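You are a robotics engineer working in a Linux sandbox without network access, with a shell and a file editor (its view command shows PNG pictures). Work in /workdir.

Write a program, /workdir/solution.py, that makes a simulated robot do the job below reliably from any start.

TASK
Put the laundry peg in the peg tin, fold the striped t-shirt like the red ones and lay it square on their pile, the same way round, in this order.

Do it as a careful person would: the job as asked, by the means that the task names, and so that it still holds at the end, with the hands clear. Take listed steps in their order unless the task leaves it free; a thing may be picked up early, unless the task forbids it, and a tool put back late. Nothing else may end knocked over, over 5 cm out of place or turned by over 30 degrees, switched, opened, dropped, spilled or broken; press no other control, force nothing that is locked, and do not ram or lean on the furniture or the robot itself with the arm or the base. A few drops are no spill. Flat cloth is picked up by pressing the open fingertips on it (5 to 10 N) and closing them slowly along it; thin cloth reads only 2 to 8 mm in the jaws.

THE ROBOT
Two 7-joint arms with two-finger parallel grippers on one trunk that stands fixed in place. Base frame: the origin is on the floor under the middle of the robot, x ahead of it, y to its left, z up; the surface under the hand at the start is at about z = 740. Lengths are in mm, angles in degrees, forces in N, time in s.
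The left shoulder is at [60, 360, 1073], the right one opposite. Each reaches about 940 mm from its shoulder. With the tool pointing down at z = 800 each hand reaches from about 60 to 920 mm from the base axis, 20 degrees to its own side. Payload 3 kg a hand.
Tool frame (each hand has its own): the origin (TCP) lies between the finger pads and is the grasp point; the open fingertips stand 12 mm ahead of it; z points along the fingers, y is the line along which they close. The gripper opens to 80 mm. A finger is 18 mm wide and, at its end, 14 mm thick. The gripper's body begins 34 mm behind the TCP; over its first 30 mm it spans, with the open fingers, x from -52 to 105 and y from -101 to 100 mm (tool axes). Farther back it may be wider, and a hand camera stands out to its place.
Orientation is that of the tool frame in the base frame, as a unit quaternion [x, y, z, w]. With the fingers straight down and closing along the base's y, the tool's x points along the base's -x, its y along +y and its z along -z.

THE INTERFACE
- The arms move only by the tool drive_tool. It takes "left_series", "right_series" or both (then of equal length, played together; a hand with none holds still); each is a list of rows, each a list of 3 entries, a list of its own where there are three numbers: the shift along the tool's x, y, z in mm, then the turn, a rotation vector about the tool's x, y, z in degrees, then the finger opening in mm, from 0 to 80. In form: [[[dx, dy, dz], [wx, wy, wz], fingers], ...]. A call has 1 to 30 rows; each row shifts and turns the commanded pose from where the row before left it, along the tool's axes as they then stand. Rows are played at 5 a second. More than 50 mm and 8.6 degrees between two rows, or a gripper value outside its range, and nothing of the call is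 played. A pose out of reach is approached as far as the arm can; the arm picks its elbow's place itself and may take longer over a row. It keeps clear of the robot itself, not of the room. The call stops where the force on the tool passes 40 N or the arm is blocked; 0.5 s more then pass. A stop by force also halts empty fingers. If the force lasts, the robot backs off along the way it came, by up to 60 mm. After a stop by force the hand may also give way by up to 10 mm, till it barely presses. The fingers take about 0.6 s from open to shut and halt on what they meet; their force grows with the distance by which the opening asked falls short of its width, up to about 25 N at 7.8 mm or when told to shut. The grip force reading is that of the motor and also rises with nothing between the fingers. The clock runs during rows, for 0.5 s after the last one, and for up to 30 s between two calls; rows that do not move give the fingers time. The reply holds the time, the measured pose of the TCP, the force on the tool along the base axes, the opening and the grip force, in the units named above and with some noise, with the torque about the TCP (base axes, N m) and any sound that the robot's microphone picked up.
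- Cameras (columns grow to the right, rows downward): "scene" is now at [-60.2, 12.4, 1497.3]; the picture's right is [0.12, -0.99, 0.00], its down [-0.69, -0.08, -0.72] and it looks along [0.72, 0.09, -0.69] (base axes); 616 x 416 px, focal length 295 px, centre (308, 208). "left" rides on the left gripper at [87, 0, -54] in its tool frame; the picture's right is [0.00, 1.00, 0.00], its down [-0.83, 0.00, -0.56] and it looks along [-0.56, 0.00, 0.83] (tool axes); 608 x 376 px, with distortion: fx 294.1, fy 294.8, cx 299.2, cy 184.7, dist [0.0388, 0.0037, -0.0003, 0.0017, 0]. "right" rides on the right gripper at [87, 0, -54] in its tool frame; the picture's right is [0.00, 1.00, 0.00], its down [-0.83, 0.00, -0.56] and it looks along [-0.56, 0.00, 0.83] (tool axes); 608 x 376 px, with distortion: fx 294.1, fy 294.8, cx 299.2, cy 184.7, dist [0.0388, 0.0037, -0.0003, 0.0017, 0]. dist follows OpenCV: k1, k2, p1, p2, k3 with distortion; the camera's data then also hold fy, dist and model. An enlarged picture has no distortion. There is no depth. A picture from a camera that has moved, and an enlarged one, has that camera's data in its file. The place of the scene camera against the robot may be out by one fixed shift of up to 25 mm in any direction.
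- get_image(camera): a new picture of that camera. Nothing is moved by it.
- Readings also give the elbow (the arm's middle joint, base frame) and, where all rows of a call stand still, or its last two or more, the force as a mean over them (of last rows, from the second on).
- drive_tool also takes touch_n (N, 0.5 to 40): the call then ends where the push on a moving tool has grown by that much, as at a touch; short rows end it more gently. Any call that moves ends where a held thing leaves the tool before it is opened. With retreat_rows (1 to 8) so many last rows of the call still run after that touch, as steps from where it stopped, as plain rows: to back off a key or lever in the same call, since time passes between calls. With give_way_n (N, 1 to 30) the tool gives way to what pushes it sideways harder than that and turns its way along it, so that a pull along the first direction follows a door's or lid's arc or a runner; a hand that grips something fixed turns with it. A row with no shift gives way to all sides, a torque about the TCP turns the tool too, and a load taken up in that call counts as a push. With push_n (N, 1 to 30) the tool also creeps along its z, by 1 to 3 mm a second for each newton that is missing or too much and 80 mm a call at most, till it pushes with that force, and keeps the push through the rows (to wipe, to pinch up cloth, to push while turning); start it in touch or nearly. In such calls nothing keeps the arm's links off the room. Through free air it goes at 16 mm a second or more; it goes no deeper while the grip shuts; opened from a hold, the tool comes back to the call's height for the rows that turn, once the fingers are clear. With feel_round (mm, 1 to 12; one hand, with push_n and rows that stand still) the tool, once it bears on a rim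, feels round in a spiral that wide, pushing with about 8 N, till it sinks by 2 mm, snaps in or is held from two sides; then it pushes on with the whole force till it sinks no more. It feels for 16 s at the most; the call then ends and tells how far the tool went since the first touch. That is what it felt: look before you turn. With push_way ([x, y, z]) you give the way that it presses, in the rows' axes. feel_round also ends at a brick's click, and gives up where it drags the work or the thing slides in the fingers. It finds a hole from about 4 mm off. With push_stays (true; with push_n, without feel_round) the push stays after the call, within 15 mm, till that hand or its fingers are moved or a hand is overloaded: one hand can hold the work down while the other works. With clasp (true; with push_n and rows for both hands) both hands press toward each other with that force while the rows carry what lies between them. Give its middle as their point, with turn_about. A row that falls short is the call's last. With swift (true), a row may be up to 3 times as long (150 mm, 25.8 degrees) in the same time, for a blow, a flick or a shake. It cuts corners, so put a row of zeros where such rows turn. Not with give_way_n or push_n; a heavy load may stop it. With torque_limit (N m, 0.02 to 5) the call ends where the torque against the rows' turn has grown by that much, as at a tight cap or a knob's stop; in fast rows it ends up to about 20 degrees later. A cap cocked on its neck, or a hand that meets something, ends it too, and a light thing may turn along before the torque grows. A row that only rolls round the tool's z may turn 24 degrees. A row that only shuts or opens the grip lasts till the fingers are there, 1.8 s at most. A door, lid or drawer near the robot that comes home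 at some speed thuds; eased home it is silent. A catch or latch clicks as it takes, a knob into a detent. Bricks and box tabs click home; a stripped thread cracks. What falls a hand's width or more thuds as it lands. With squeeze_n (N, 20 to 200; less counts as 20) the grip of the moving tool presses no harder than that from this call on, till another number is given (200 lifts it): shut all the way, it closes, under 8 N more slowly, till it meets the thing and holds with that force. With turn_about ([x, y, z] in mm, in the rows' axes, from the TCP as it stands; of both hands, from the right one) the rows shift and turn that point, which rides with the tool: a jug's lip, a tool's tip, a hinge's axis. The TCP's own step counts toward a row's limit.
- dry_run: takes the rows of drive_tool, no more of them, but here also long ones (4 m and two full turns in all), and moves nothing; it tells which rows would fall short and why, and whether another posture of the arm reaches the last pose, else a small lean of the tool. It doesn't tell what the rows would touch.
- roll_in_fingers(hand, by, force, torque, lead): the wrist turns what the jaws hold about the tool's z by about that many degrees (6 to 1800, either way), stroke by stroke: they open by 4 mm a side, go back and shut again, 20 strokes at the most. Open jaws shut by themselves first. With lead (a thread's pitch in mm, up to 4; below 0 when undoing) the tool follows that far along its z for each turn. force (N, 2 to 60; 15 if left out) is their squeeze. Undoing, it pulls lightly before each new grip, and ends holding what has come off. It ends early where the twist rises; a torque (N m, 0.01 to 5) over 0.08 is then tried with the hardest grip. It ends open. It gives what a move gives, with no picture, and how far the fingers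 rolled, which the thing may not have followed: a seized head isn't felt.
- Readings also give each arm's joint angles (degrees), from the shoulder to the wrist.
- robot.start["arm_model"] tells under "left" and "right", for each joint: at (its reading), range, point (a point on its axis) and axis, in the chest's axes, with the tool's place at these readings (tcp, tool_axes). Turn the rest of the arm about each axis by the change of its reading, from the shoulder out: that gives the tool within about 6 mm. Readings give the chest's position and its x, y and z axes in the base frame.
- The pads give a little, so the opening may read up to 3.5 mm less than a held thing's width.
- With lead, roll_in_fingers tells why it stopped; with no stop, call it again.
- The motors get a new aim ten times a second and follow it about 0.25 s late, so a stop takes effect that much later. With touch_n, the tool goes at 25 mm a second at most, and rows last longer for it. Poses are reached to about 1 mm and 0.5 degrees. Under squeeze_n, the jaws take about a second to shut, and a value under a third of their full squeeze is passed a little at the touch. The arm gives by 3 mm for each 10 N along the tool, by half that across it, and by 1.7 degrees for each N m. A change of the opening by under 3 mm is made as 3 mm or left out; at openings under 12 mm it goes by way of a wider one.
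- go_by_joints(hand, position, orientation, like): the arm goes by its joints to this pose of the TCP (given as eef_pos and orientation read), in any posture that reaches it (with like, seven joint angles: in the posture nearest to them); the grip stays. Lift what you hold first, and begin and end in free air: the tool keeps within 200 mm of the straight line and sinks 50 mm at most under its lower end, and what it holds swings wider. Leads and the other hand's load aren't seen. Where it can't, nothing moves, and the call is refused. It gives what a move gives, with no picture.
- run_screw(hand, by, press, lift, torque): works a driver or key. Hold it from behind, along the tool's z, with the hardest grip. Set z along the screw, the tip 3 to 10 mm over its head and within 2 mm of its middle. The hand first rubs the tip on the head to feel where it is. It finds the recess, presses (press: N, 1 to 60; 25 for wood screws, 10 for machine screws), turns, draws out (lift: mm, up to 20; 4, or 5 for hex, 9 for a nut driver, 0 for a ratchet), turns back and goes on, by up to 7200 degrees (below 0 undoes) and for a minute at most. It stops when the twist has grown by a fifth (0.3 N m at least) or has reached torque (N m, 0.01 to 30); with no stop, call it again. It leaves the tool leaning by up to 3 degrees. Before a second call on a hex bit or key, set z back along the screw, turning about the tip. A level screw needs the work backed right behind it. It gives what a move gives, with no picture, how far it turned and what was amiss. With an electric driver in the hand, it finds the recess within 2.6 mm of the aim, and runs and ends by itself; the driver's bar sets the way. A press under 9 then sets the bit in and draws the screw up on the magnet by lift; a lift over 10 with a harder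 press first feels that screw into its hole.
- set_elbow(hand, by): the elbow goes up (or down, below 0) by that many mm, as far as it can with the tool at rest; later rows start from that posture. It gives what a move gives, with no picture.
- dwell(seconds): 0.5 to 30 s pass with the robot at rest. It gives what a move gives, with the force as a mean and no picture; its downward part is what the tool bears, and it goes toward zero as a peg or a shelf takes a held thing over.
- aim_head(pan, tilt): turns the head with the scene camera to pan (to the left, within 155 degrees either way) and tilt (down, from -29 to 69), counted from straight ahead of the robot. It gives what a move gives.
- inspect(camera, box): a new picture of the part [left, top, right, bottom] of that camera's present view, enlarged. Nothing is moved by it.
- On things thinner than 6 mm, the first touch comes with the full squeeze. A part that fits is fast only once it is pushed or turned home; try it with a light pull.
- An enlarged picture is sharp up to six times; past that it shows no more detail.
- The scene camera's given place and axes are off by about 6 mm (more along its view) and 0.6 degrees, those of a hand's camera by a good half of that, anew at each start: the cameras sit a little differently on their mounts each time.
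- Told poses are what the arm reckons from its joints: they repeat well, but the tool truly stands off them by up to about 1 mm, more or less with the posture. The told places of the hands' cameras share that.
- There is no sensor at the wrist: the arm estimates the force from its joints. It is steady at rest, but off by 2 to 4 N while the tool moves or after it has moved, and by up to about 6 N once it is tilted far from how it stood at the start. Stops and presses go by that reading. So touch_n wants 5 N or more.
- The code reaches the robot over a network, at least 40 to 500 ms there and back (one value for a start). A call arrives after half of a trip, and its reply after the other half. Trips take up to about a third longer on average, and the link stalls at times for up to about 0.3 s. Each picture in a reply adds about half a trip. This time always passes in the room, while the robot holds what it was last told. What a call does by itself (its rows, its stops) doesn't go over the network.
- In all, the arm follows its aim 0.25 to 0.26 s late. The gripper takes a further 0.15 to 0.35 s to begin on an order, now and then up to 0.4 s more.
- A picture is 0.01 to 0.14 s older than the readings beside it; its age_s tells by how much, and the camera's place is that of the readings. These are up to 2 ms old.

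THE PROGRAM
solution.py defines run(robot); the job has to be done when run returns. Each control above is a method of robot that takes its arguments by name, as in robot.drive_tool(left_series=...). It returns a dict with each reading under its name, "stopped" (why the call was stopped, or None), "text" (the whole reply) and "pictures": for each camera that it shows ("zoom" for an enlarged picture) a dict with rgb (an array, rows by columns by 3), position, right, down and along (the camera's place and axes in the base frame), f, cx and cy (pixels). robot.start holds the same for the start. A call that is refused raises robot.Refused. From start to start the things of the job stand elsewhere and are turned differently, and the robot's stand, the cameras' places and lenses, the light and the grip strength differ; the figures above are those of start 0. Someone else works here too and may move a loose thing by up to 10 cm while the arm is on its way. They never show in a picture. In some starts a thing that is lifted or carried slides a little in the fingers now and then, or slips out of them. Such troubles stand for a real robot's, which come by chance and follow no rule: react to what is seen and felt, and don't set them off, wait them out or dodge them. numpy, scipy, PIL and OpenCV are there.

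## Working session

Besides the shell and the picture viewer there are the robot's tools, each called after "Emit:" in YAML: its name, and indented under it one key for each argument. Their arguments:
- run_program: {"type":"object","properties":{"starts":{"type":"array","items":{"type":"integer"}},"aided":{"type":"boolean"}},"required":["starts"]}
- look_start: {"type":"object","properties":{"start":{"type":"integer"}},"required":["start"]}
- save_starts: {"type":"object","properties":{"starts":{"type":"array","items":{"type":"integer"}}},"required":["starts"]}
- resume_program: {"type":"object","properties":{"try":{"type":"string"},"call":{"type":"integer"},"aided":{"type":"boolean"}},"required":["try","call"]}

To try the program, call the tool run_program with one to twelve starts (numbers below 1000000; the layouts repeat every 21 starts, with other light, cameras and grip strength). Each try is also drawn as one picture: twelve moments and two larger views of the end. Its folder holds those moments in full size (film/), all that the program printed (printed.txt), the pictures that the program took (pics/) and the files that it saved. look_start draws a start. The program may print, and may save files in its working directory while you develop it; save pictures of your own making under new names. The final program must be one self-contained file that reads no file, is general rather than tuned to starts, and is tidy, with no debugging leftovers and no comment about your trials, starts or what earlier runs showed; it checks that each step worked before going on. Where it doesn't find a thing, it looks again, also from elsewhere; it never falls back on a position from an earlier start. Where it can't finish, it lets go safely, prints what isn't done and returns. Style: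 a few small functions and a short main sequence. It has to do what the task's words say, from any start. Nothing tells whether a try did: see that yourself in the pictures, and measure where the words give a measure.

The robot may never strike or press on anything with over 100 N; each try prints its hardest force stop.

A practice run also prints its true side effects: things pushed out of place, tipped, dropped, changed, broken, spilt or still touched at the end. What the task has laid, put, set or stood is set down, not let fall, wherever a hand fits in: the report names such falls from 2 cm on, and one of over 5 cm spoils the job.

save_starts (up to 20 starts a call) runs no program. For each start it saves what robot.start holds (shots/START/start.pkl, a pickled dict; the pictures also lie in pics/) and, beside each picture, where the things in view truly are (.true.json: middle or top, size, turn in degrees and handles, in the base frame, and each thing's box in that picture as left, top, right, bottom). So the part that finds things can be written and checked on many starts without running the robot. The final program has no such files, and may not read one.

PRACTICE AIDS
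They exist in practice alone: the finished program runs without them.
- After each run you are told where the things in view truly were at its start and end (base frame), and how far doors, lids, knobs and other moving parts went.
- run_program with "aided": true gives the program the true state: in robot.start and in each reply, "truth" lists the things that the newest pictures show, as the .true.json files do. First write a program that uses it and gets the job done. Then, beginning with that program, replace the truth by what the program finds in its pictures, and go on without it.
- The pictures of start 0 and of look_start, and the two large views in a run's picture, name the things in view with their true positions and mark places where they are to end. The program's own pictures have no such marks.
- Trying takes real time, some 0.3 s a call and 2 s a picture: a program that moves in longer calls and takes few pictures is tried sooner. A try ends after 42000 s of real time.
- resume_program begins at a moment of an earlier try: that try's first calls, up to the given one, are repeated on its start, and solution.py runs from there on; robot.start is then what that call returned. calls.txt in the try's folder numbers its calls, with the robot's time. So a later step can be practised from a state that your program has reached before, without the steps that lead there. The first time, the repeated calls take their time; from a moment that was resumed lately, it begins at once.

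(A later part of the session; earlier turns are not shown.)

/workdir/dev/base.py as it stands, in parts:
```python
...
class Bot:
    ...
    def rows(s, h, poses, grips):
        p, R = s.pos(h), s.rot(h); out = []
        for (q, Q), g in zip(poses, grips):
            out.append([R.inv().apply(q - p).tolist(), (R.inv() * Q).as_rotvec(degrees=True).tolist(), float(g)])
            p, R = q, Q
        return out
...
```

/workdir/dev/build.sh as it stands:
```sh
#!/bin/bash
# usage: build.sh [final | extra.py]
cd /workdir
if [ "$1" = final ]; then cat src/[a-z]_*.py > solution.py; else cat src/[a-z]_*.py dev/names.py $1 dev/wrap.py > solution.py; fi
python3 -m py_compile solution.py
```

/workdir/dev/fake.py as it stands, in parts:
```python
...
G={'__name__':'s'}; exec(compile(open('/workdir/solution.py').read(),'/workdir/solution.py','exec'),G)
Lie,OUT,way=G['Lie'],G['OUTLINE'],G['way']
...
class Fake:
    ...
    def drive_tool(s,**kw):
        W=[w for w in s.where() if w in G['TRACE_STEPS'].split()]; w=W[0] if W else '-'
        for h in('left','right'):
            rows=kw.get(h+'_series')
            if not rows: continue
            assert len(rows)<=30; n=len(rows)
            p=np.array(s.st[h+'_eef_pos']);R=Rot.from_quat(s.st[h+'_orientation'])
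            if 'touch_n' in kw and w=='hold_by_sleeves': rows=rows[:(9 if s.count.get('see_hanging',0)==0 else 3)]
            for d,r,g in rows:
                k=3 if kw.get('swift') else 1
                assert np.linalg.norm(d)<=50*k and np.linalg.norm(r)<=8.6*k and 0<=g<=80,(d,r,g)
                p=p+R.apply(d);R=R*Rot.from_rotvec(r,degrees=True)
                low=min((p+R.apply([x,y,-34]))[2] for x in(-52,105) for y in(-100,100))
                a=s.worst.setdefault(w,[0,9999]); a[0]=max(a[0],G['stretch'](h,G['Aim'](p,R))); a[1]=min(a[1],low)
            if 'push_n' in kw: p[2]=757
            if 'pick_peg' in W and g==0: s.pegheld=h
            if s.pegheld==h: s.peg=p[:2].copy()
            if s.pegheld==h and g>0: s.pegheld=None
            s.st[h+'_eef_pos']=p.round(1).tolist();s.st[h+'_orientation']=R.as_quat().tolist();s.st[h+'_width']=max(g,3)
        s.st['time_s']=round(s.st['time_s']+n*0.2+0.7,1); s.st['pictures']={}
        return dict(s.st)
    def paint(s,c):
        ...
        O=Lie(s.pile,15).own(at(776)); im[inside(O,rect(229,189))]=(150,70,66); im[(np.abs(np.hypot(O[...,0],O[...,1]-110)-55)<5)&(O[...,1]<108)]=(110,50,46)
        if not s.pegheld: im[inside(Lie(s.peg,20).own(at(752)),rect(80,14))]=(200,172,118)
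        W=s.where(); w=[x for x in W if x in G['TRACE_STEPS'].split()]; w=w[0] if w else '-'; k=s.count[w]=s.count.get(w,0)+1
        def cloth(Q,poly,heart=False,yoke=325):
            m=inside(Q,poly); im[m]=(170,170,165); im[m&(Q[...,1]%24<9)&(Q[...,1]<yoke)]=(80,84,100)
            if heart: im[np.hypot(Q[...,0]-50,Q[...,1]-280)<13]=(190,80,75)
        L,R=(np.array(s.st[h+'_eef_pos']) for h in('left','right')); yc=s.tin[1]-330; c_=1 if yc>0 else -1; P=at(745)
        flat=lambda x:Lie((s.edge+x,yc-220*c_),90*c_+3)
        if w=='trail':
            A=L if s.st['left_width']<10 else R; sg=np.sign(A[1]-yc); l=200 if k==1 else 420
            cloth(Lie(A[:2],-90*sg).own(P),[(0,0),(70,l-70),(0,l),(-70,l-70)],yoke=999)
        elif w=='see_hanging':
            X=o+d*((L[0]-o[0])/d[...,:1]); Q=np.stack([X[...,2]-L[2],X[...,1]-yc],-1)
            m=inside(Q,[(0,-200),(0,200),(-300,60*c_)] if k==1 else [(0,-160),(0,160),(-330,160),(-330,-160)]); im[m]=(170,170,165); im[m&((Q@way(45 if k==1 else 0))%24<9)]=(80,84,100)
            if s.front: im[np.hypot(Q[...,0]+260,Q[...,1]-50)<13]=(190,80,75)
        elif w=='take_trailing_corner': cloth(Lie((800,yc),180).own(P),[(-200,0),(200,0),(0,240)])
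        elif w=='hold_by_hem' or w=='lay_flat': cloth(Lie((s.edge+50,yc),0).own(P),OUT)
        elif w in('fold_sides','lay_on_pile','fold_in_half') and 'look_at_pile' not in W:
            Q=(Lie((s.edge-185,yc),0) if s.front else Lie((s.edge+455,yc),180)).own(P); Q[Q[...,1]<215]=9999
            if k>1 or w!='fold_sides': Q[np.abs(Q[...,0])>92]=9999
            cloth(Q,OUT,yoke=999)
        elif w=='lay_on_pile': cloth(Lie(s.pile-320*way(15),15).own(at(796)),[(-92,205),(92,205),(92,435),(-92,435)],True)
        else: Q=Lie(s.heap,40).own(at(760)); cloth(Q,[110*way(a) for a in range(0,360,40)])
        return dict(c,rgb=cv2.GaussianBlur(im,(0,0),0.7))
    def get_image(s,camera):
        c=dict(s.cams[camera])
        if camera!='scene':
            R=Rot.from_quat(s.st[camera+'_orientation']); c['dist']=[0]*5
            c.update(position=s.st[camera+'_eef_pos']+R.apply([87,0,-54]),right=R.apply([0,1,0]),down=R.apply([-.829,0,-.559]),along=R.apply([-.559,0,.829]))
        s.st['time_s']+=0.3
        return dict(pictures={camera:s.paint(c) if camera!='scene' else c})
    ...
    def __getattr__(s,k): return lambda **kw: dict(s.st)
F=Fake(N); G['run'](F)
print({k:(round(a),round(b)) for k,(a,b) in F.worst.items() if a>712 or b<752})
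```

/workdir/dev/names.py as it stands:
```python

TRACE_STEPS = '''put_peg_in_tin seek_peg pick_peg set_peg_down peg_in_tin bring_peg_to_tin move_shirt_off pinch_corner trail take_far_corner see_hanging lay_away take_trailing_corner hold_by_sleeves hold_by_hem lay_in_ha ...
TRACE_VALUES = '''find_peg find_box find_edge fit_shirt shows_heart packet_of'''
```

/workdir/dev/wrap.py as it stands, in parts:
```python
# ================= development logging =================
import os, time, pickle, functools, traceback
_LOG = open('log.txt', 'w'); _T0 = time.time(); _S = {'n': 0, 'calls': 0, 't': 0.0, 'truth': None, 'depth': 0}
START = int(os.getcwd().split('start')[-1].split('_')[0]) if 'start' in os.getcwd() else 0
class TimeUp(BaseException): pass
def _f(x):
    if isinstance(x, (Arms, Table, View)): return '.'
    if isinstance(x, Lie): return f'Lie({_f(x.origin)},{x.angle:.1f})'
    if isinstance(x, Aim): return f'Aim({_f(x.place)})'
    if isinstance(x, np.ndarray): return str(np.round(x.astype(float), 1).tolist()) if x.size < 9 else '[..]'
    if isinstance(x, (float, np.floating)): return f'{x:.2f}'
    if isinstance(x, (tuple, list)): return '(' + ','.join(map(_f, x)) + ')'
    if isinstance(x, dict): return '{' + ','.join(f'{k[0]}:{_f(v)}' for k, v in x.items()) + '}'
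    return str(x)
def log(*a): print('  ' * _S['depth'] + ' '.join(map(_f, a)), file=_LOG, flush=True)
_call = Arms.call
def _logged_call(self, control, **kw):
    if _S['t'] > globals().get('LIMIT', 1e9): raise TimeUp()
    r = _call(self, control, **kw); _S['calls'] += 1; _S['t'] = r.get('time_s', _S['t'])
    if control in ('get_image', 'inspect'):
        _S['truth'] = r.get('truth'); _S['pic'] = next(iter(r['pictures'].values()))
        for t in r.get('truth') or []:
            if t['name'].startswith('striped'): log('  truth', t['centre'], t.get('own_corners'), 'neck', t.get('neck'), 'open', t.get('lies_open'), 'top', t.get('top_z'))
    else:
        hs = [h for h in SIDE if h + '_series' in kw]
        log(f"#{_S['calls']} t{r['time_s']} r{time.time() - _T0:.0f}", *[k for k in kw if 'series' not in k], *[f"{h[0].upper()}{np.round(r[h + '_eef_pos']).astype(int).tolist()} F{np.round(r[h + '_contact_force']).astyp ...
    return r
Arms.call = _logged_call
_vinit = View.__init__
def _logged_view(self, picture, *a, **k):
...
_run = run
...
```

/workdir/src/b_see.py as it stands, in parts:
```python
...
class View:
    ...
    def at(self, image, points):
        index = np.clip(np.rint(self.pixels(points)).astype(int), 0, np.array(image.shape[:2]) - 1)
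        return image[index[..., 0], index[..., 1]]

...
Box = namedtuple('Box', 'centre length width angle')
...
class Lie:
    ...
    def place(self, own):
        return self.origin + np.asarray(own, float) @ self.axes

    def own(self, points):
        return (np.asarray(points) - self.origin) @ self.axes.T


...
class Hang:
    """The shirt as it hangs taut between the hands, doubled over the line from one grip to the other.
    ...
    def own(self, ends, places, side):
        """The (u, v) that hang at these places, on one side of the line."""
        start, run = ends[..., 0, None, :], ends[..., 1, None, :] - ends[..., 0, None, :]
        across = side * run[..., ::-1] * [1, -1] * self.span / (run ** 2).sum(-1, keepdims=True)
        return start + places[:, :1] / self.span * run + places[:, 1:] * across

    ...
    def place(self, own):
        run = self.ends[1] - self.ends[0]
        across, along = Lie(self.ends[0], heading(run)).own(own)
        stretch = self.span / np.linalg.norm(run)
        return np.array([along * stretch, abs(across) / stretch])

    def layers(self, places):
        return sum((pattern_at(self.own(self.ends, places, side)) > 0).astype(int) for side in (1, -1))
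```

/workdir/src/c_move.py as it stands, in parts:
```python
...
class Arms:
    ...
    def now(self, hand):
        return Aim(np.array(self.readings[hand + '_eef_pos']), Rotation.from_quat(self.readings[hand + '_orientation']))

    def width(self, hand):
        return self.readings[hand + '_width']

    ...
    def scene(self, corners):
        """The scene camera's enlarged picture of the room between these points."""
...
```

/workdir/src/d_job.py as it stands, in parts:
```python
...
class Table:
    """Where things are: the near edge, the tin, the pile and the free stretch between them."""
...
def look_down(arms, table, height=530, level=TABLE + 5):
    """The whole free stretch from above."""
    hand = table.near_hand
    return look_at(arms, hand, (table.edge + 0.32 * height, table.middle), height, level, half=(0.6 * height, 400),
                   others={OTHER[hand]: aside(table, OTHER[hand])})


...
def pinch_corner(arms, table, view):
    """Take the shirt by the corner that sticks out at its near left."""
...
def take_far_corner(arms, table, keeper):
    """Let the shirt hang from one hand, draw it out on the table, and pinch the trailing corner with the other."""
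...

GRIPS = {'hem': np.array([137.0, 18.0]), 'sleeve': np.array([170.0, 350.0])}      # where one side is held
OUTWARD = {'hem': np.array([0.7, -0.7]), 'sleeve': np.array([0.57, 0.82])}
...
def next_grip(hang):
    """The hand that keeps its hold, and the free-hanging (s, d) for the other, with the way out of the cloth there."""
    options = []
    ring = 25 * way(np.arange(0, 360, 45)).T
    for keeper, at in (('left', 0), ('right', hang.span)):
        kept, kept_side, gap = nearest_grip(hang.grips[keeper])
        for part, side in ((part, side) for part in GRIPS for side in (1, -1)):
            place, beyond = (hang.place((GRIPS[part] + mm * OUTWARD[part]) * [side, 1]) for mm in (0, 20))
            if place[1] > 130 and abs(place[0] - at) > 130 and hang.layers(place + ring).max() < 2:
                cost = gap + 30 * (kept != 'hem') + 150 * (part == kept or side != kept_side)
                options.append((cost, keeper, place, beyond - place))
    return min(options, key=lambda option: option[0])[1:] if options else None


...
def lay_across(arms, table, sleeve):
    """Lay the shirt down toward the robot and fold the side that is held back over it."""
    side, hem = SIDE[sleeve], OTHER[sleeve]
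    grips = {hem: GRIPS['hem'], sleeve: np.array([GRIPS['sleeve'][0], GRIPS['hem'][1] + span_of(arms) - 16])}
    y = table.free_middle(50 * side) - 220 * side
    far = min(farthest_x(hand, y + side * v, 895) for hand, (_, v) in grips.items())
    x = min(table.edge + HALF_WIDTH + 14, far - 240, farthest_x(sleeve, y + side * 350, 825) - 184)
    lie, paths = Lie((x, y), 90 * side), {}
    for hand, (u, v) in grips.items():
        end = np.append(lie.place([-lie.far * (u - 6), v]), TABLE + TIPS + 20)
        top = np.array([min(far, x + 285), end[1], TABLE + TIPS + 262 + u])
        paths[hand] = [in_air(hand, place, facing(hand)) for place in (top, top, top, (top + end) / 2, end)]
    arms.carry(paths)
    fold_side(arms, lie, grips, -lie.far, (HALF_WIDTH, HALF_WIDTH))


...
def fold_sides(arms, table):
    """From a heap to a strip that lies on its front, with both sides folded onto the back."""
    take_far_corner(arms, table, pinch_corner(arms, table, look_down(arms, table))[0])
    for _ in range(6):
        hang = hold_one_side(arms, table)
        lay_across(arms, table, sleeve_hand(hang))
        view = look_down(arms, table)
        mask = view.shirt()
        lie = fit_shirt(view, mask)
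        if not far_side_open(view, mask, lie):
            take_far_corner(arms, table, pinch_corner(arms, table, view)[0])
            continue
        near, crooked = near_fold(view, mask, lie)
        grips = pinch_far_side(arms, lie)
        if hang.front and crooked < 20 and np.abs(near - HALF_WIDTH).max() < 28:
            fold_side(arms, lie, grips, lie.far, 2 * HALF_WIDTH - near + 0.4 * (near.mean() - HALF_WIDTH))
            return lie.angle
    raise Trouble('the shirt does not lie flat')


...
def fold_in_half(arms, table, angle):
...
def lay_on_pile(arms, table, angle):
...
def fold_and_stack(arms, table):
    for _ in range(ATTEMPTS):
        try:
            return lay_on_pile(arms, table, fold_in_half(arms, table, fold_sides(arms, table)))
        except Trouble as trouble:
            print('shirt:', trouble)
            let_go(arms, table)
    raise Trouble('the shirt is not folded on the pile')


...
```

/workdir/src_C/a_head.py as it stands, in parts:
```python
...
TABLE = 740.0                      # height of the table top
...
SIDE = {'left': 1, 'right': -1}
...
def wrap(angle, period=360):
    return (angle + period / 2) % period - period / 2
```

```bash
cd /workdir; python3 - <<'E'
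s=open('src/d_job.py').read()
s=s.replace('''    """From a heap to a strip that lies on its front, with both sides folded onto the back."""
    take_far_corner(arms, table, pinch_corner(arms, table, look_down(arms, table))[0])
''','''    """From any hold of both hands to a strip that lies on its front, with both sides folded onto the back."""
''')
s=s.replace('''        try:
            return lay_on_pile(arms, table, fold_in_half''','''        try:
            take_far_corner(arms, table, pinch_corner(arms, table, look_down(arms, table))[0])
            return lay_on_pile(arms, table, fold_in_half''')
open('src/d_job.py','w').write(s)
f=open('dev/fake.py').read()
f=f.replace("""if 'touch_n' in kw and w=='hold_by_sleeves': rows=rows[:(9 if s.count.get('see_hanging',0)==0 else 3)]""",
"""if 'touch_n' in kw and w=='hang_taut':
                want=510 if s.count.get('hang_taut',0)==0 else 350; yc=s.yc0; p[1]=yc+G['SIDE'][h]*want/2; rows=[]
            elif w=='hang_taut': s.yc0=(s.st['left_eef_pos'][1]+s.st['right_eef_pos'][1])/2 if h=='left' else s.yc0""")
f=f.replace("            s.st[h+'_eef_pos']=p.round(1)","            s.st[h+'_eef_pos']=p.round(1)").replace("        s.st['time_s']=round(","        if w=='hang_taut' and 'touch_n' not in kw: s.yc0=(s.st['left_eef_pos'][1]+s.st['right_eef_pos'][1])/2\n        s.st['time_s']=round(")
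i=f.index("        if w=='trail':"); j=f.index("        else: Q=Lie(s.heap")
f=f[:i]+'''        sl='left' if c_>0 else 'right'
        def origami(S,span,ends,heart):
            h=G['Hang'].__new__(G['Hang']); h.span=span
            for side in (1,-1):
                Q=h.own(np.array(ends,float),S.reshape(-1,2),side).reshape(S.shape); Q[S[...,1]<0]=9999; cloth(Q,OUT,heart)
        diag=[(-140,390),(140,20)][::c_]; sideh=[(170,350),(137,18)][::c_]
        if w=='take_far_corner':
            A=L if s.st['left_width']<10 else R; sg=np.sign(A[1]-yc); l=420
            cloth(Lie(A[:2],-90*sg).own(P),[(0,0),(70,l-70),(0,l),(-70,l-70)],yoke=999)
        elif w=='hang_taut':
            X=o+d*((L[0]-o[0])/d[...,:1]); s.Ly=L[1]
            origami(np.stack([L[1]-X[...,1],L[2]-X[...,2]],-1),L[1]-R[1],diag if k==1 else sideh,k>2)
        elif w=='regrip': A=L if s.st['left_width']<10 else R; origami(np.stack([s.Ly-12-P[...,1],A[0]+40-P[...,0]],-1),485,diag,False)
        elif w in('fold_sides','lay_on_pile','fold_in_half') and 'look_at_pile' not in W:
            g=G['LAID']; Q=Lie(g.origin+[4,3],g.angle+2).own(P); Q[Q[...,0]*g.far<-96]=9999
            if w!='fold_sides': Q[np.abs(Q[...,0])>96]=9999
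            if w=='lay_on_pile': Q[Q[...,1]<210]=9999
            cloth(Q,OUT)
        elif w=='lay_on_pile': cloth(Lie(s.pile-320*way(15),15).own(at(796)),[(-92,205),(92,205),(92,435),(-92,435)],True)
'''+f[j:]
f=f.replace("F=Fake(N);","_fs=G['fold_side']\ndef fs(arms,lie,*a): G['LAID']=lie; return _fs(arms,lie,*a)\nG['fold_side']=fs\nF=Fake(N);")
open('dev/fake.py','w').write(f)
open('dev/names.py','w').write('''
TRACE_STEPS = \'\'\'put_peg_in_tin seek_peg pick_peg set_peg_down peg_in_tin bring_peg_to_tin move_shirt_off pinch_corner take_far_corner hang_taut regrip lay_across fold_side pinch_far_side fold_sides fold_in_half find_pile lay_on_pile let_go\'\'\'
TRACE_VALUES = \'\'\'find_peg find_box find_edge fit_shirt outline_of next_grip sleeve_hand far_side_open near_fold\'\'\'
''')
w=open('dev/wrap.py').read()
w=w.replace("    if isinstance(x, Lie):","    if isinstance(x, Hang): return f'Hang(span {x.span:.0f} mis {x.misfit:.2f} {x.ends.round().astype(int).tolist()} depth {x.depth:.0f} front {x.front})'\n    if isinstance(x, Lie):")
w=w.replace("log('  truth', t['centre'], t.get('own_corners'), 'neck', t.get('neck'), 'open', t.get('lies_open'), 'top', t.get('top_z'))","log('  truth', t['centre'], t.get('own_corners'), 'neck', t.get('neck'), 'open', t.get('lies_open'), 'top', t.get('top_z'), {k + ' ': v for k, v in t.items() if k not in ('name', 'centre', 'own_corners', 'neck', 'lies_open', 'top_z', 'box')})")
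open('dev/wrap.py','w').write(w)
open('dev/x.py','w').write('''
import os
LIMIT = 270
ATTEMPTS = 2
_N = int(os.getcwd().split('start')[-1].split('_')[0]) if 'start' in os.getcwd() else 0
GATHER, CARRY = {0: (True, 'corner'), 1: (True, 'gather'), 2: (True, 'edge'), 3: (False, 'corner'), 4: (True, 'gather'), 7: (False, 'edge'),
                 9: (True, 'corner'), 10: (False, 'gather'), 13: (True, 'edge'), 15: (True, 'corner'), 5: (False, 'corner'), 8: (True, 'gather')}.get(_N % 21, (True, 'corner'))
def snap(arms, corners, name):
    cv2.imwrite(f"v{_S['n']:02d}z_{name}{_S['calls']}.png", arms.scene(corners)['rgb'][..., ::-1])
def peek(arms, hand):
    p = arms.now(hand).place
    snap(arms, [p + [0, y, z] for y in (-220, 220) for z in (-340, 40)], 'peek')
_fold_side = fold_side
def fold_side(arms, lie, grips, side, edges):
    if side != lie.far: snap(arms, [np.append(lie.place([u, v]), TABLE) for u in (-250, 250) for v in (-30, 470)], 'laid')
    _fold_side(arms, lie, grips, side, edges)
def resumed(robot, middle=29.6):
    robot.start['pictures'] = robot.get_image(camera='scene')['pictures']
    arms, table = Arms(robot), Table.__new__(Table)
    arms.opening = {h: 0.0 if arms.width(h) < 15 else float(min(80, arms.width(h))) for h in SIDE}
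    table.edge, table.middle = 514.0, middle
    table.tin, table.pile = Box(np.array([740., 400]), 125, 85, 0), Box(np.array([760., -341]), 229, 189, 26)
    return arms, table
def dev_run(robot):
    if robot.start['time_s'] < 1: return _run(robot)
    arms, table = resumed(robot)
    lay_on_pile(arms, table, fold_in_half(arms, table, fold_sides(arms, table)))
''')
E
dev/build.sh dev/x.py; for n in 0 1 2 3 5 8 19; do python3 dev/fake.py $n; done; cat dev/short.py; grep -v '^ *#' /tmp/f_start0/log.txt | sed -n '/pinch_corner/,$p' | cut -c1-170 | grep -v view
```

```text
lution.py", line 1004, in _logged_call
    r = _call(self, control, **kw); _S['calls'] += 1; _S['t'] = r.get('time_s', _S['t'])
  File "/workdir/solution.py", line 409, in call
    reply = getattr(self.robot, control)(**arguments)
  File "/workdir/dev/fake.py", line 44, in drive_tool
    s.st[h+'_eef_pos']=p.round(1).tolist();s.st[h+'_orientation']=R.as_quat().tolist();s.st[h+'_width']=max(g,3)
                                                                                                            ^
UnboundLocalError: cannot access local variable 'g' where it is not associated with a value

sim time 49.1
{}
lution.py", line 1004, in _logged_call
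    r = _call(self, control, **kw); _S['calls'] += 1; _S['t'] = r.get('time_s', _S['t'])
  File "/workdir/solution.py", line 409, in call
    reply = getattr(self.robot, control)(**arguments)
  File "/workdir/dev/fake.py", line 44, in drive_tool
    s.st[h+'_eef_pos']=p.round(1).tolist();s.st[h+'_orientation']=R.as_quat().tolist();s.st[h+'_width']=max(g,3)
                                                                                                            ^
UnboundLocalError: cannot access local variable 'g' where it is not associated with a value

sim time 63.1
{}
lution.py", line 1004, in _logged_call
    r = _call(self, control, **kw); _S['calls'] += 1; _S['t'] = r.get('time_s', _S['t'])
  File "/workdir/solution.py", line 409, in call
    reply = getattr(self.robot, control)(**arguments)
  File "/workdir/dev/fake.py", line 44, in drive_tool
    s.st[h+'_eef_pos']=p.round(1).tolist();s.st[h+'_orientation']=R.as_quat().tolist();s.st[h+'_width']=max(g,3)
                                                                                                            ^
UnboundLocalError: cannot access local variable 'g' where it is not associated with a value

sim time 63.1
{}
lution.py", line 1004, in _logged_call
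    r = _call(self, control, **kw); _S['calls'] += 1; _S['t'] = r.get('time_s', _S['t'])
  File "/workdir/solution.py", line 409, in call
    reply = getattr(self.robot, control)(**arguments)
  File "/workdir/dev/fake.py", line 44, in drive_tool
    s.st[h+'_eef_pos']=p.round(1).tolist();s.st[h+'_orientation']=R.as_quat().tolist();s.st[h+'_width']=max(g,3)
                                                                                                            ^
UnboundLocalError: cannot access local variable 'g' where it is not associated with a value

sim time 49.1
{}
lution.py", line 1004, in _logged_call
    r = _call(self, control, **kw); _S['calls'] += 1; _S['t'] = r.get('time_s', _S['t'])
  File "/workdir/solution.py", line 409, in call
    reply = getattr(self.robot, control)(**arguments)
  File "/workdir/dev/fake.py", line 44, in drive_tool
    s.st[h+'_eef_pos']=p.round(1).tolist();s.st[h+'_orientation']=R.as_quat().tolist();s.st[h+'_width']=max(g,3)
                                                                                                            ^
UnboundLocalError: cannot access local variable 'g' where it is not associated with a value

sim time 63.5
{}
lution.py", line 1004, in _logged_call
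    r = _call(self, control, **kw); _S['calls'] += 1; _S['t'] = r.get('time_s', _S['t'])
  File "/workdir/solution.py", line 409, in call
    reply = getattr(self.robot, control)(**arguments)
  File "/workdir/dev/fake.py", line 44, in drive_tool
    s.st[h+'_eef_pos']=p.round(1).tolist();s.st[h+'_orientation']=R.as_quat().tolist();s.st[h+'_width']=max(g,3)
                                                                                                            ^
UnboundLocalError: cannot access local variable 'g' where it is not associated with a value

sim time 63.1
{}
lution.py", line 1004, in _logged_call
    r = _call(self, control, **kw); _S['calls'] += 1; _S['t'] = r.get('time_s', _S['t'])
  File "/workdir/solution.py", line 409, in call
    reply = getattr(self.robot, control)(**arguments)
  File "/workdir/dev/fake.py", line 44, in drive_tool
    s.st[h+'_eef_pos']=p.round(1).tolist();s.st[h+'_orientation']=R.as_quat().tolist();s.st[h+'_width']=max(g,3)
                                                                                                            ^
UnboundLocalError: cannot access local variable 'g' where it is not associated with a value

sim time 48.3
{}
import sys,re
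for line in open(sys.argv[1]):
    s=line.rstrip()
    s=re.sub(r'\.00','',s); s=re.sub(r'stopped in row (\d+) \((\w+) hand\): (the \w+ \w+ \w+ \w+ \w+).*',r'STOP\1 \2 \3',s)
    s=re.sub(r' r\d+ ',' ',s); s=s.replace(', ',',').replace('swift','sw')
    s=re.sub(r'^ +',lambda m:' '*(len(m.group())//2),s)
    print(s[:200])
> pinch_corner . . .
< pinch_corner (left,[776.8, 194.6])
> take_far_corner . . left
> fold_sides . .
  > hang_taut . .
Traceback (most recent call last):
  File "/workdir/solution.py", line 1040, in run
    try: (globals().get('dev_run') or _run)(robot)
         ~~~~~~~~~~~~~~~~~~~~~~~~~~~~~~~~~~^^^^^^^
  File "/workdir/solution.py", line 980, in dev_run
    if robot.start['time_s'] < 1: return _run(robot)
                                         ~~~~^^^^^^^
  File "/workdir/solution.py", line 949, in run
    fold_and_stack(arms, table)
    ~~~~~~~~~~~~~~^^^^^^^^^^^^^
  File "/workdir/solution.py", line 933, in fold_and_stack
    return lay_on_pile(arms, table, fold_in_half(arms, table, fold_sides(arms, table)))
                                                              ~~~~~~~~~~^^^^^^^^^^^^^
  File "/workdir/solution.py", line 1027, in g
    try: r = fn(*a, **k)
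             ~~^^^^^^^^^
  File "/workdir/solution.py", line 819, in fold_sides
    hang = hold_one_side(arms, table)
  File "/workdir/solution.py", line 745, in hold_one_side
    hang = hang_taut(arms, table)
  File "/workdir/solution.py", line 1027, in g
    try: r = fn(*a, **k)
             ~~^^^^^^^^^
  File "/workdir/solution.py", line 686, in hang_taut
    arms.carry(sheet(table, x, height, 560), step=10, touch_n=5)
    ~~~~~~~~~~^^^^^^^^^^^^^^^^^^^^^^^^^^^^^^^^^^^^^^^^^^^^^^^^^^
  File "/workdir/solution.py", line 459, in carry
    touched = self.move(paths, **options)
  File "/workdir/solution.py", line 445, in move
    stopped = self.call('drive_tool', **{h + '_series': r[first:first + 30] for h, r in rows.items()},
              ~~~~~~~~~^^^^^^^^^^^^^^^^^^^^^^^^^^^^^^^^^^^^^^^^^^^^^^^^^^^^^^^^^^^^^^^^^^^^^^^^^^^^^^^
  File "/workdir/solution.py", line 1004, in _logged_call
    r = _call(self, control, **kw); _S['calls'] += 1; _S['t'] = r.get('time_s', _S['t'])
  File "/workdir/solution.py", line 409, in call
    reply = getattr(self.robot, control)(**arguments)
  File "/workdir/dev/fake.py", line 44, in drive_tool
    s.st[h+'_eef_pos']=p.round(1).tolist();s.st[h+'_orientation']=R.as_quat().tolist();s.st[h+'_width']=max(g,3)
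                                                                                                            ^
UnboundLocalError: cannot access local variable 'g' where it is not associated with a value
```

```bash
cd /workdir; sed -i "s/rows=\[\]$/rows=[]; g=0/" dev/fake.py; for n in 0 1 2 3 5 8 19; do python3 dev/fake.py $n 2>&1 | tail -4; done; grep -v '^ *#' /tmp/f_start0/log.txt | sed -n '/pinch_corner/,$p' | cut -c1-170 | grep -v view | head -70
```

```text
pile [ 764. -341.  230.  189.   15.] laid [ 763. -341.  231.  185.   15.]
sim time 155.0
{}
pile [ 837. -435.  228.  190.   15.] laid [ 836. -435.  231.  186.   15.]
sim time 165.4
{}
pile [ 774. -421.  229.  190.   15.] laid [ 773. -421.  231.  186.   15.]
sim time 165.1
{}
pile [ 781. -380.  229.  190.   15.] laid [ 780. -380.  231.  186.   15.]
sim time 151.9
{}
pile [ 789. -536.  229.  189.   15.] laid [ 788. -536.  231.  186.   15.]
sim time 162.4
{}
pile [ 781. -580.  229.  190.   15.] laid [ 780. -580.  231.  186.   15.]
sim time 165.4
{}
pile [ 713. -268.  229.  190.   15.] laid [ 712. -268.  231.  186.   15.]
sim time 152.5
{}
> pinch_corner . . .
< pinch_corner (left,[776.8, 194.6])
> take_far_corner . . left
> fold_sides . .
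  > hang_taut . .
  < hang_taut Hang(span 510 mis 0.10 [[154, 382], [-154, 24]] depth 236 front False)
  > take_far_corner . . left
  > hang_taut . .
  < hang_taut Hang(span 350 mis 0.03 [[174, 337], [130, 6]] depth 390 front False)
  < sleeve_hand left
  < sleeve_hand left
  > lay_across . . left
    > fold_side . Lie([625.1, -170.0],90.0) {r:[137.0, 18.0],l:[170.0, 352.0]} -1.00 (94.00,94.00)
  < fit_shirt Lie([629.1, -166.8],92.0)
  < far_side_open True
  < near_fold ([95.6, 96.2],0.91)
  > pinch_far_side . Lie([629.1, -166.8],92.0)
  < pinch_far_side {l:[170.0, 350.0],r:[137.0, 18.0]}
  > hang_taut . .
  < hang_taut Hang(span 350 mis 0.03 [[174, 337], [130, 6]] depth 390 front True)
  < sleeve_hand left
  < sleeve_hand left
  > lay_across . . left
    > fold_side . Lie([625.1, -170.0],90.0) {r:[137.0, 18.0],l:[170.0, 352.0]} -1.00 (94.00,94.00)
  < fit_shirt Lie([629.1, -166.8],92.0)
  < far_side_open True
  < near_fold ([95.6, 96.2],0.91)
  > pinch_far_side . Lie([629.1, -166.8],92.0)
  < pinch_far_side {l:[170.0, 350.0],r:[137.0, 18.0]}
  > fold_side . Lie([629.1, -166.8],92.0) {l:[170.0, 350.0],r:[137.0, 18.0]} 1.00 [93.2, 92.6]
< fold_sides 91.95
> fold_in_half . . 91.95
  < outline_of ([618.1, 54.9],437.85,192.86,93.98)
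< fold_in_half 93.98
> lay_on_pile . . 93.98
  > find_pile . .
    < find_box ([763.6, -340.8],229.59,189.48,15.07)
  < find_pile ([763.6, -340.8],229.59,189.48,15.07)
  < outline_of ([609.9, 156.4],225.77,189.05,93.81)
  < outline_of ([763.3, -340.9],231.16,185.47,15.00)
```

```bash
cd /workdir; cat > /tmp/t.py <<'E'
src=open('/workdir/solution.py').read().split('TRACE_STEPS')[0]; exec(src)
h=Hang.__new__(Hang)
for ends,span in [([[166,18],[-101,397]],536),([[137,18],[-162,392]],520),([[160,31],[-111,374]],507),([[154,24],[-154,382]],510),([[154,20],[-227,345]],528),([[166,0],[-79,395]],512),([[166,24],[-199,272]],511),([[87,44],[-132,374]],437)]:
    h.ends=np.array(ends,float); h.span=span; out=[]
    for g in [(170,350),(158,360),(135,376)]:
        p=h.place(np.array(g)+16*OUTWARD['sleeve'])
        r=next((r for r in range(0,100,5) if h.layers(p+r*way(np.arange(0,360,20)).T).max()>1),99)
        out.append((p.round().tolist(),r))
    print(ends,out)
E
python3 /tmp/t.py
```

```text
[[166, 18], [-101, 397]] [([317.0, 181.0], 5), ([335.0, 178.0], 10), ([365.0, 169.0], 15)]
[[137, 18], [-162, 392]] [([264.0, 229.0], 50), ([281.0, 226.0], 55), ([310.0, 219.0], 65)]
[[160, 31], [-111, 374]] [([288.0, 190.0], 5), ([306.0, 188.0], 15), ([337.0, 181.0], 25)]
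[[154, 24], [-154, 382]] [([260.0, 222.0], 25), ([277.0, 220.0], 35), ([306.0, 214.0], 45)]
[[154, 20], [-227, 345]] [([215.0, 263.0], 65), ([231.0, 263.0], 55), ([260.0, 260.0], 65)]
[[166, 0], [-79, 395]] [([332.0, 184.0], 5), ([349.0, 179.0], 10), ([377.0, 169.0], 10)]
[[166, 24], [-199, 272]] [([208.0, 249.0], 99), ([226.0, 250.0], 99), ([259.0, 250.0], 90)]
[[87, 44], [-132, 374]] [([237.0, 229.0], 80), ([254.0, 225.0], 85), ([282.0, 216.0], 90)]
```

```bash
cd /workdir; python3 - <<'E'
s=open('src/d_job.py').read()
s=s.replace("np.array([170.0, 350.0])","np.array([160.0, 358.0])").replace("y + side * 350, 825) - 184","y + side * 358, 825) - 174")
s=s.replace("ring = 25 * way","ring = 20 * way").replace("for mm in (0, 20))","for mm in (16, 36))")
s=s.replace("cost = gap + 30 * (kept != 'hem') + 150 * (part == kept or side != kept_side)","cost = (gap if kept == 'hem' else 30 + 3 * gap) + 150 * (part == kept or side != kept_side)")
open('src/d_job.py','w').write(s)
x=open('dev/x.py').read()
x=x.replace("    arms, table = resumed(robot)\n","    if robot.start['time_s'] < 20: return print('tiny', time.ctime(), list(robot.start), os.getcwd())\n    arms, table = resumed(robot)\n").replace("return _run(robot)","return print(time.ctime()) or _run(robot)")
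open('dev/x.py','w').write(x)
E
dev/build.sh dev/x.py; for n in 0 1 5 ; do python3 dev/fake.py $n 2>&1 | tail -3; done; grep -A8 -m1 'next_grip' /tmp/f_start0/log.txt | cut -c1-170; grep -A8 -m1 'next_grip' /tmp/f_start1/log.txt | cut -c1-170
```

```text
pile [ 764. -341.  230.  189.   15.] laid [ 763. -341.  231.  185.   15.]
sim time 152.3
{}
pile [ 837. -435.  228.  190.   15.] laid [ 836. -435.  231.  186.   15.]
sim time 162.5
{}
pile [ 789. -536.  229.  189.   15.] laid [ 788. -536.  231.  186.   15.]
sim time 159.1
{}
  < next_grip (right,[236.1, 220.0],[-5.4, 17.9])
  > regrip . . Hang(span 510 mis 0.10 [[154, 382], [-154, 24]] depth 236 front False) right [236.1, 220.0] [-5.4, 17.9]
    #38 t54.7 r2 L[767, 248, 825] F[0, 0, 0] w3 g0 R[767, -237, 825] F[0, 0, 0] w3 g0 
    #39 t56.0 r2 L[767, 248, 885] F[0, 0, 0] w31.0 g0 
    #40 t57.5 r2 swift L[627, 36, 1014] F[0, 0, 0] w80.0 g0 
      view v12_regrip
    #42 t59.7 r2 swift L[583, 21, 762] F[0, 0, 0] w32.0 g0 
    #43 t61.6 r2 push_n L[583, 21, 757] F[0, 0, 0] w3 g0 
  > hang_taut . .
  < next_grip (left,[272.6, 218.6],[5.2, 18.1])
  > regrip . . Hang(span 510 mis 0.08 [[160, 25], [-153, 384]] depth 236 front False) left [272.6, 218.6] [5.2, 18.1]
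    #51 t68.7 r3 L[766, 212, 825] F[0, 0, 0] w3 g0 R[766, -273, 825] F[0, 0, 0] w3 g0 
    #52 t70.0 r3 R[766, -273, 885] F[0, 0, 0] w31.0 g0 
    #53 t71.5 r3 swift R[627, -60, 1014] F[0, 0, 0] w80.0 g0 
      view v15_regrip
    #55 t73.7 r3 swift R[583, -49, 762] F[0, 0, 0] w32.0 g0 
    #56 t75.6 r3 push_n R[583, -49, 757] F[0, 0, 0] w3 g0 
  > hang_taut . .
```

```bash
cd /workdir && ls && ls dev src runs | head -100 && wc -l src/*.py solution.py
```

```text
__pycache__
dev
pics
runs
shots
solution.py
src
src_A
src_C
start0
dev:
base.py
build.sh
e1.py
e2.py
e3.py
fake.py
mont.py
names.py
short.py
story.py
t_fit.py
t_hang.py
t_origami.py
t_pile.py
t_scene.py
wrap.py
x.py

runs:
003_start6
004_start0
005_start12
005_start16
005_start18
005_start5
005_start6
005_start8
006_start0
006_start1
006_start10
006_start11
006_start13
006_start14
006_start16
006_start2
006_start3
006_start4
006_start7
006_start9
008_start0
008_start1
008_start13
008_start15
008_start3
009_start0
009_start1
009_start15
009_start2
009_start3

src:
a_head.py
b_see.py
c_move.py
d_job.py
   41 src/a_head.py
  297 src/b_see.py
  144 src/c_move.py
  470 src/d_job.py
 1044 solution.py
 1996 total
```

```bash
cd /workdir && cat src/a_head.py src/c_move.py
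```

```text
"""Put the peg in the tin, then fold the striped t-shirt and lay it on the pile of red ones.

Lengths are in mm and angles in degrees, in the robot's base frame. Places on the shirt are
given as (u, v): u across from its centre line, v from the hem toward the collar.
"""
from collections import namedtuple

import cv2
import numpy as np
from scipy.spatial.transform import Rotation

TABLE = 740.0                      # height of the table top
TIPS = 12.0                        # the fingertips stand this far ahead of the TCP
SIDE = {'left': 1, 'right': -1}
OTHER = {'left': 'right', 'right': 'left'}
CAMERA = np.array([87.0, 0.0, -54.0])
HALF_OUTLINE = [(0, 0), (160, 0), (158, 258), (203, 250), (247, 328), (147, 397), (55, 440), (0, 428)]
OUTLINE = np.array(HALF_OUTLINE + [(-u, v) for u, v in HALF_OUTLINE[-2:0:-1]], float)
YOKE = 325.0                       # the shirt is plain from here to the collar


class Trouble(Exception):
    """A step did not work."""


def unit(v):
    return np.asarray(v, float) / (np.linalg.norm(v) + 1e-9)


def heading(v):
    return np.degrees(np.arctan2(v[1], v[0]))


def way(angle):
    return np.array([np.cos(np.radians(angle)), np.sin(np.radians(angle))])


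def wrap(angle, period=360):
    return (angle + period / 2) % period - period / 2


# ---------------------------------------------------------------- moving

Aim = namedtuple('Aim', 'place turn opening', defaults=[None])


def shoulder(hand):
    return np.array([60.0, 360.0 * SIDE[hand], 1073.0])


def outward(hand, place):
    return heading(np.asarray(place)[:2] - shoulder(hand)[:2])


def upright(yaw, lean=0.0, toward=0.0):
    """Fingers down and closing across the heading yaw, then leant with their tips toward another heading."""
    tilt = Rotation.from_rotvec(lean * np.append(way(toward - 90), 0), degrees=True)
    return tilt * Rotation.from_euler('z', yaw, degrees=True) * Rotation.from_quat([0, 1, 0, 0])


def stretch(hand, aim):
    """How far the wrist is from the shoulder; the arm is straight at about 715."""
    fingers = aim.turn.apply([0, 0, 1])
    d = aim.place - 207 * fingers - shoulder(hand)
    return np.hypot(d @ fingers, np.linalg.norm(d - (d @ fingers) * fingers) - 88)


def first_in_reach(hand, aims, limit):
    aims = list(aims)
    return next((a for a in aims if stretch(hand, a) < limit), None) or min(aims, key=lambda a: stretch(hand, a))


def in_air(hand, place, yaw, opening=None, most=75):
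    """The hand at this place, leaning outward no more than the reach asks for."""
    place = np.array(place, float)
    return first_in_reach(hand, (Aim(place, upright(yaw, lean, outward(hand, place)), opening)
                                 for lean in range(0, most + 1, 3)), 690)


def on_table(hand, spot, yaw):
    """The hand with both fingertips level on the table: it turns off the yaw asked if leaning isn't enough."""
    place, out = np.append(spot, TABLE + TIPS), outward(hand, spot)
    yaws = [out + np.clip(wrap(yaw - out), -limit, limit) for limit in range(180, -1, -10)]
    return first_in_reach(hand, (Aim(place, upright(yaw, lean, yaw + np.clip(wrap(out - yaw), -10, 10)))
                                 for yaw in yaws for lean in range(0, 21, 2)), 704)


def farthest_x(hand, y, radius):
    return shoulder(hand)[0] + np.sqrt(radius ** 2 - (y - shoulder(hand)[1]) ** 2)


def raised(aim, by, opening=None):
    return Aim(aim.place + [0, 0, by], aim.turn, opening)


def looking_at(hand, spot, height, yaw=0.0):
    """The hand with its camera this high over the table and looking down at the spot."""
    def aim(lean):
        turn = upright(yaw, -lean, yaw)
        ray = turn.apply([-0.40, 0, 0.92])
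        return Aim(np.append(spot, TABLE) + ray * height / ray[2] - turn.apply(CAMERA), turn, 80)
    return first_in_reach(hand, map(aim, np.arange(min(15, (height - 170) / 20), -31, -3)), 690)


class Arms:
    def __init__(self, robot):
        self.robot, self.readings = robot, dict(robot.start)
        self.opening = {hand: 80.0 for hand in SIDE}
        self.camera = robot.start['pictures']['scene']

    def call(self, control, **arguments):
        reply = getattr(self.robot, control)(**arguments)
        self.readings.update(reply)
        return reply

    def now(self, hand):
        return Aim(np.array(self.readings[hand + '_eef_pos']), Rotation.from_quat(self.readings[hand + '_orientation']))

    def width(self, hand):
        return self.readings[hand + '_width']

    def holds(self, hand):
        return self.opening[hand] == 0 and self.width(hand) > 0.3

    def move(self, paths, step=47.0, rest=0, **options):
        """Take the hands together through their aims. Returns whether a touch that was asked for ended it."""
        paths = {hand: [path] if isinstance(path, Aim) else path for hand, path in paths.items()}
        at, rows = {hand: self.now(hand) for hand in paths}, {hand: [] for hand in paths}
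        swing = 17.0 if step > 50 else 8.4
        for leg in range(max(map(len, paths.values()))):
            to = {hand: path[min(leg, len(path) - 1)] for hand, path in paths.items()}
            shift = {hand: to[hand].place - at[hand].place for hand in paths}
            turn = {hand: (at[hand].turn.inv() * to[hand].turn).as_rotvec(degrees=True) for hand in paths}
            count = int(max(max(np.linalg.norm(shift[h]) / step, np.linalg.norm(turn[h]) / swing) for h in paths)) + 1
            for hand in paths:
                if to[hand].opening is not None:
                    self.opening[hand] = float(to[hand].opening)
                for row in range(count):
                    axes = at[hand].turn * Rotation.from_rotvec(turn[hand] * row / count, degrees=True)
                    rows[hand].append([axes.inv().apply(shift[hand] / count).tolist(),
                                       (turn[hand] / count).tolist(), self.opening[hand]])
            at = to
        for hand in paths:
            rows[hand] += [[[0, 0, 0], [0, 0, 0], self.opening[hand]]] * rest
        if step > 50:
            options['swift'] = True
        for first in range(0, len(rows[next(iter(rows))]), 30):
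            stopped = self.call('drive_tool', **{h + '_series': r[first:first + 30] for h, r in rows.items()},
                                **options)['stopped']
            if stopped and 'touch_n' in options and 'asked' in stopped:
                return True
            if stopped:
                raise Trouble(stopped)
        return False

    def travel(self, paths):
        """A brisk move through free air."""
        self.move(paths, step=95.0, rest=1)

    def carry(self, paths, **options):
        """A move that checks that every hand that was shut still holds something afterwards."""
        touched = self.move(paths, **options)
        if any(self.opening[hand] == 0 and not self.holds(hand) for hand in paths):
            raise Trouble('it slipped out of the fingers')
        return touched

    def pinch(self, aims, opening, height=10, shift=(0, 0)):
        """Press the open fingertips on cloth that is about this high at most, and shut them along it."""
        self.move({hand: [raised(aim, height + z, opening) for z in (65, 65, 25, 0)] for hand, aim in aims.items()}, step=95)
        paths = {hand: [self.now(hand)] * (3 + int(height / 5)) for hand in aims}
        for path in paths.values():
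            path.append(Aim(path[0].place + np.append(shift, 0), path[0].turn, 0))
        self.carry(paths, push_n=7)

    def picture(self, camera):
        return self.call('get_image', camera=camera)['pictures'][camera]

    def scene(self, corners):
        """The scene camera's enlarged picture of the room between these points."""
        col, row = project(self.camera, corners)
        rows, cols = self.camera['rgb'].shape[:2]
        box = np.clip([col.min(), row.min(), col.max(), row.max()], 0, [cols, rows] * 2)
        return self.call('inspect', camera='scene', box=box.astype(int).tolist())['pictures']['zoom']
```

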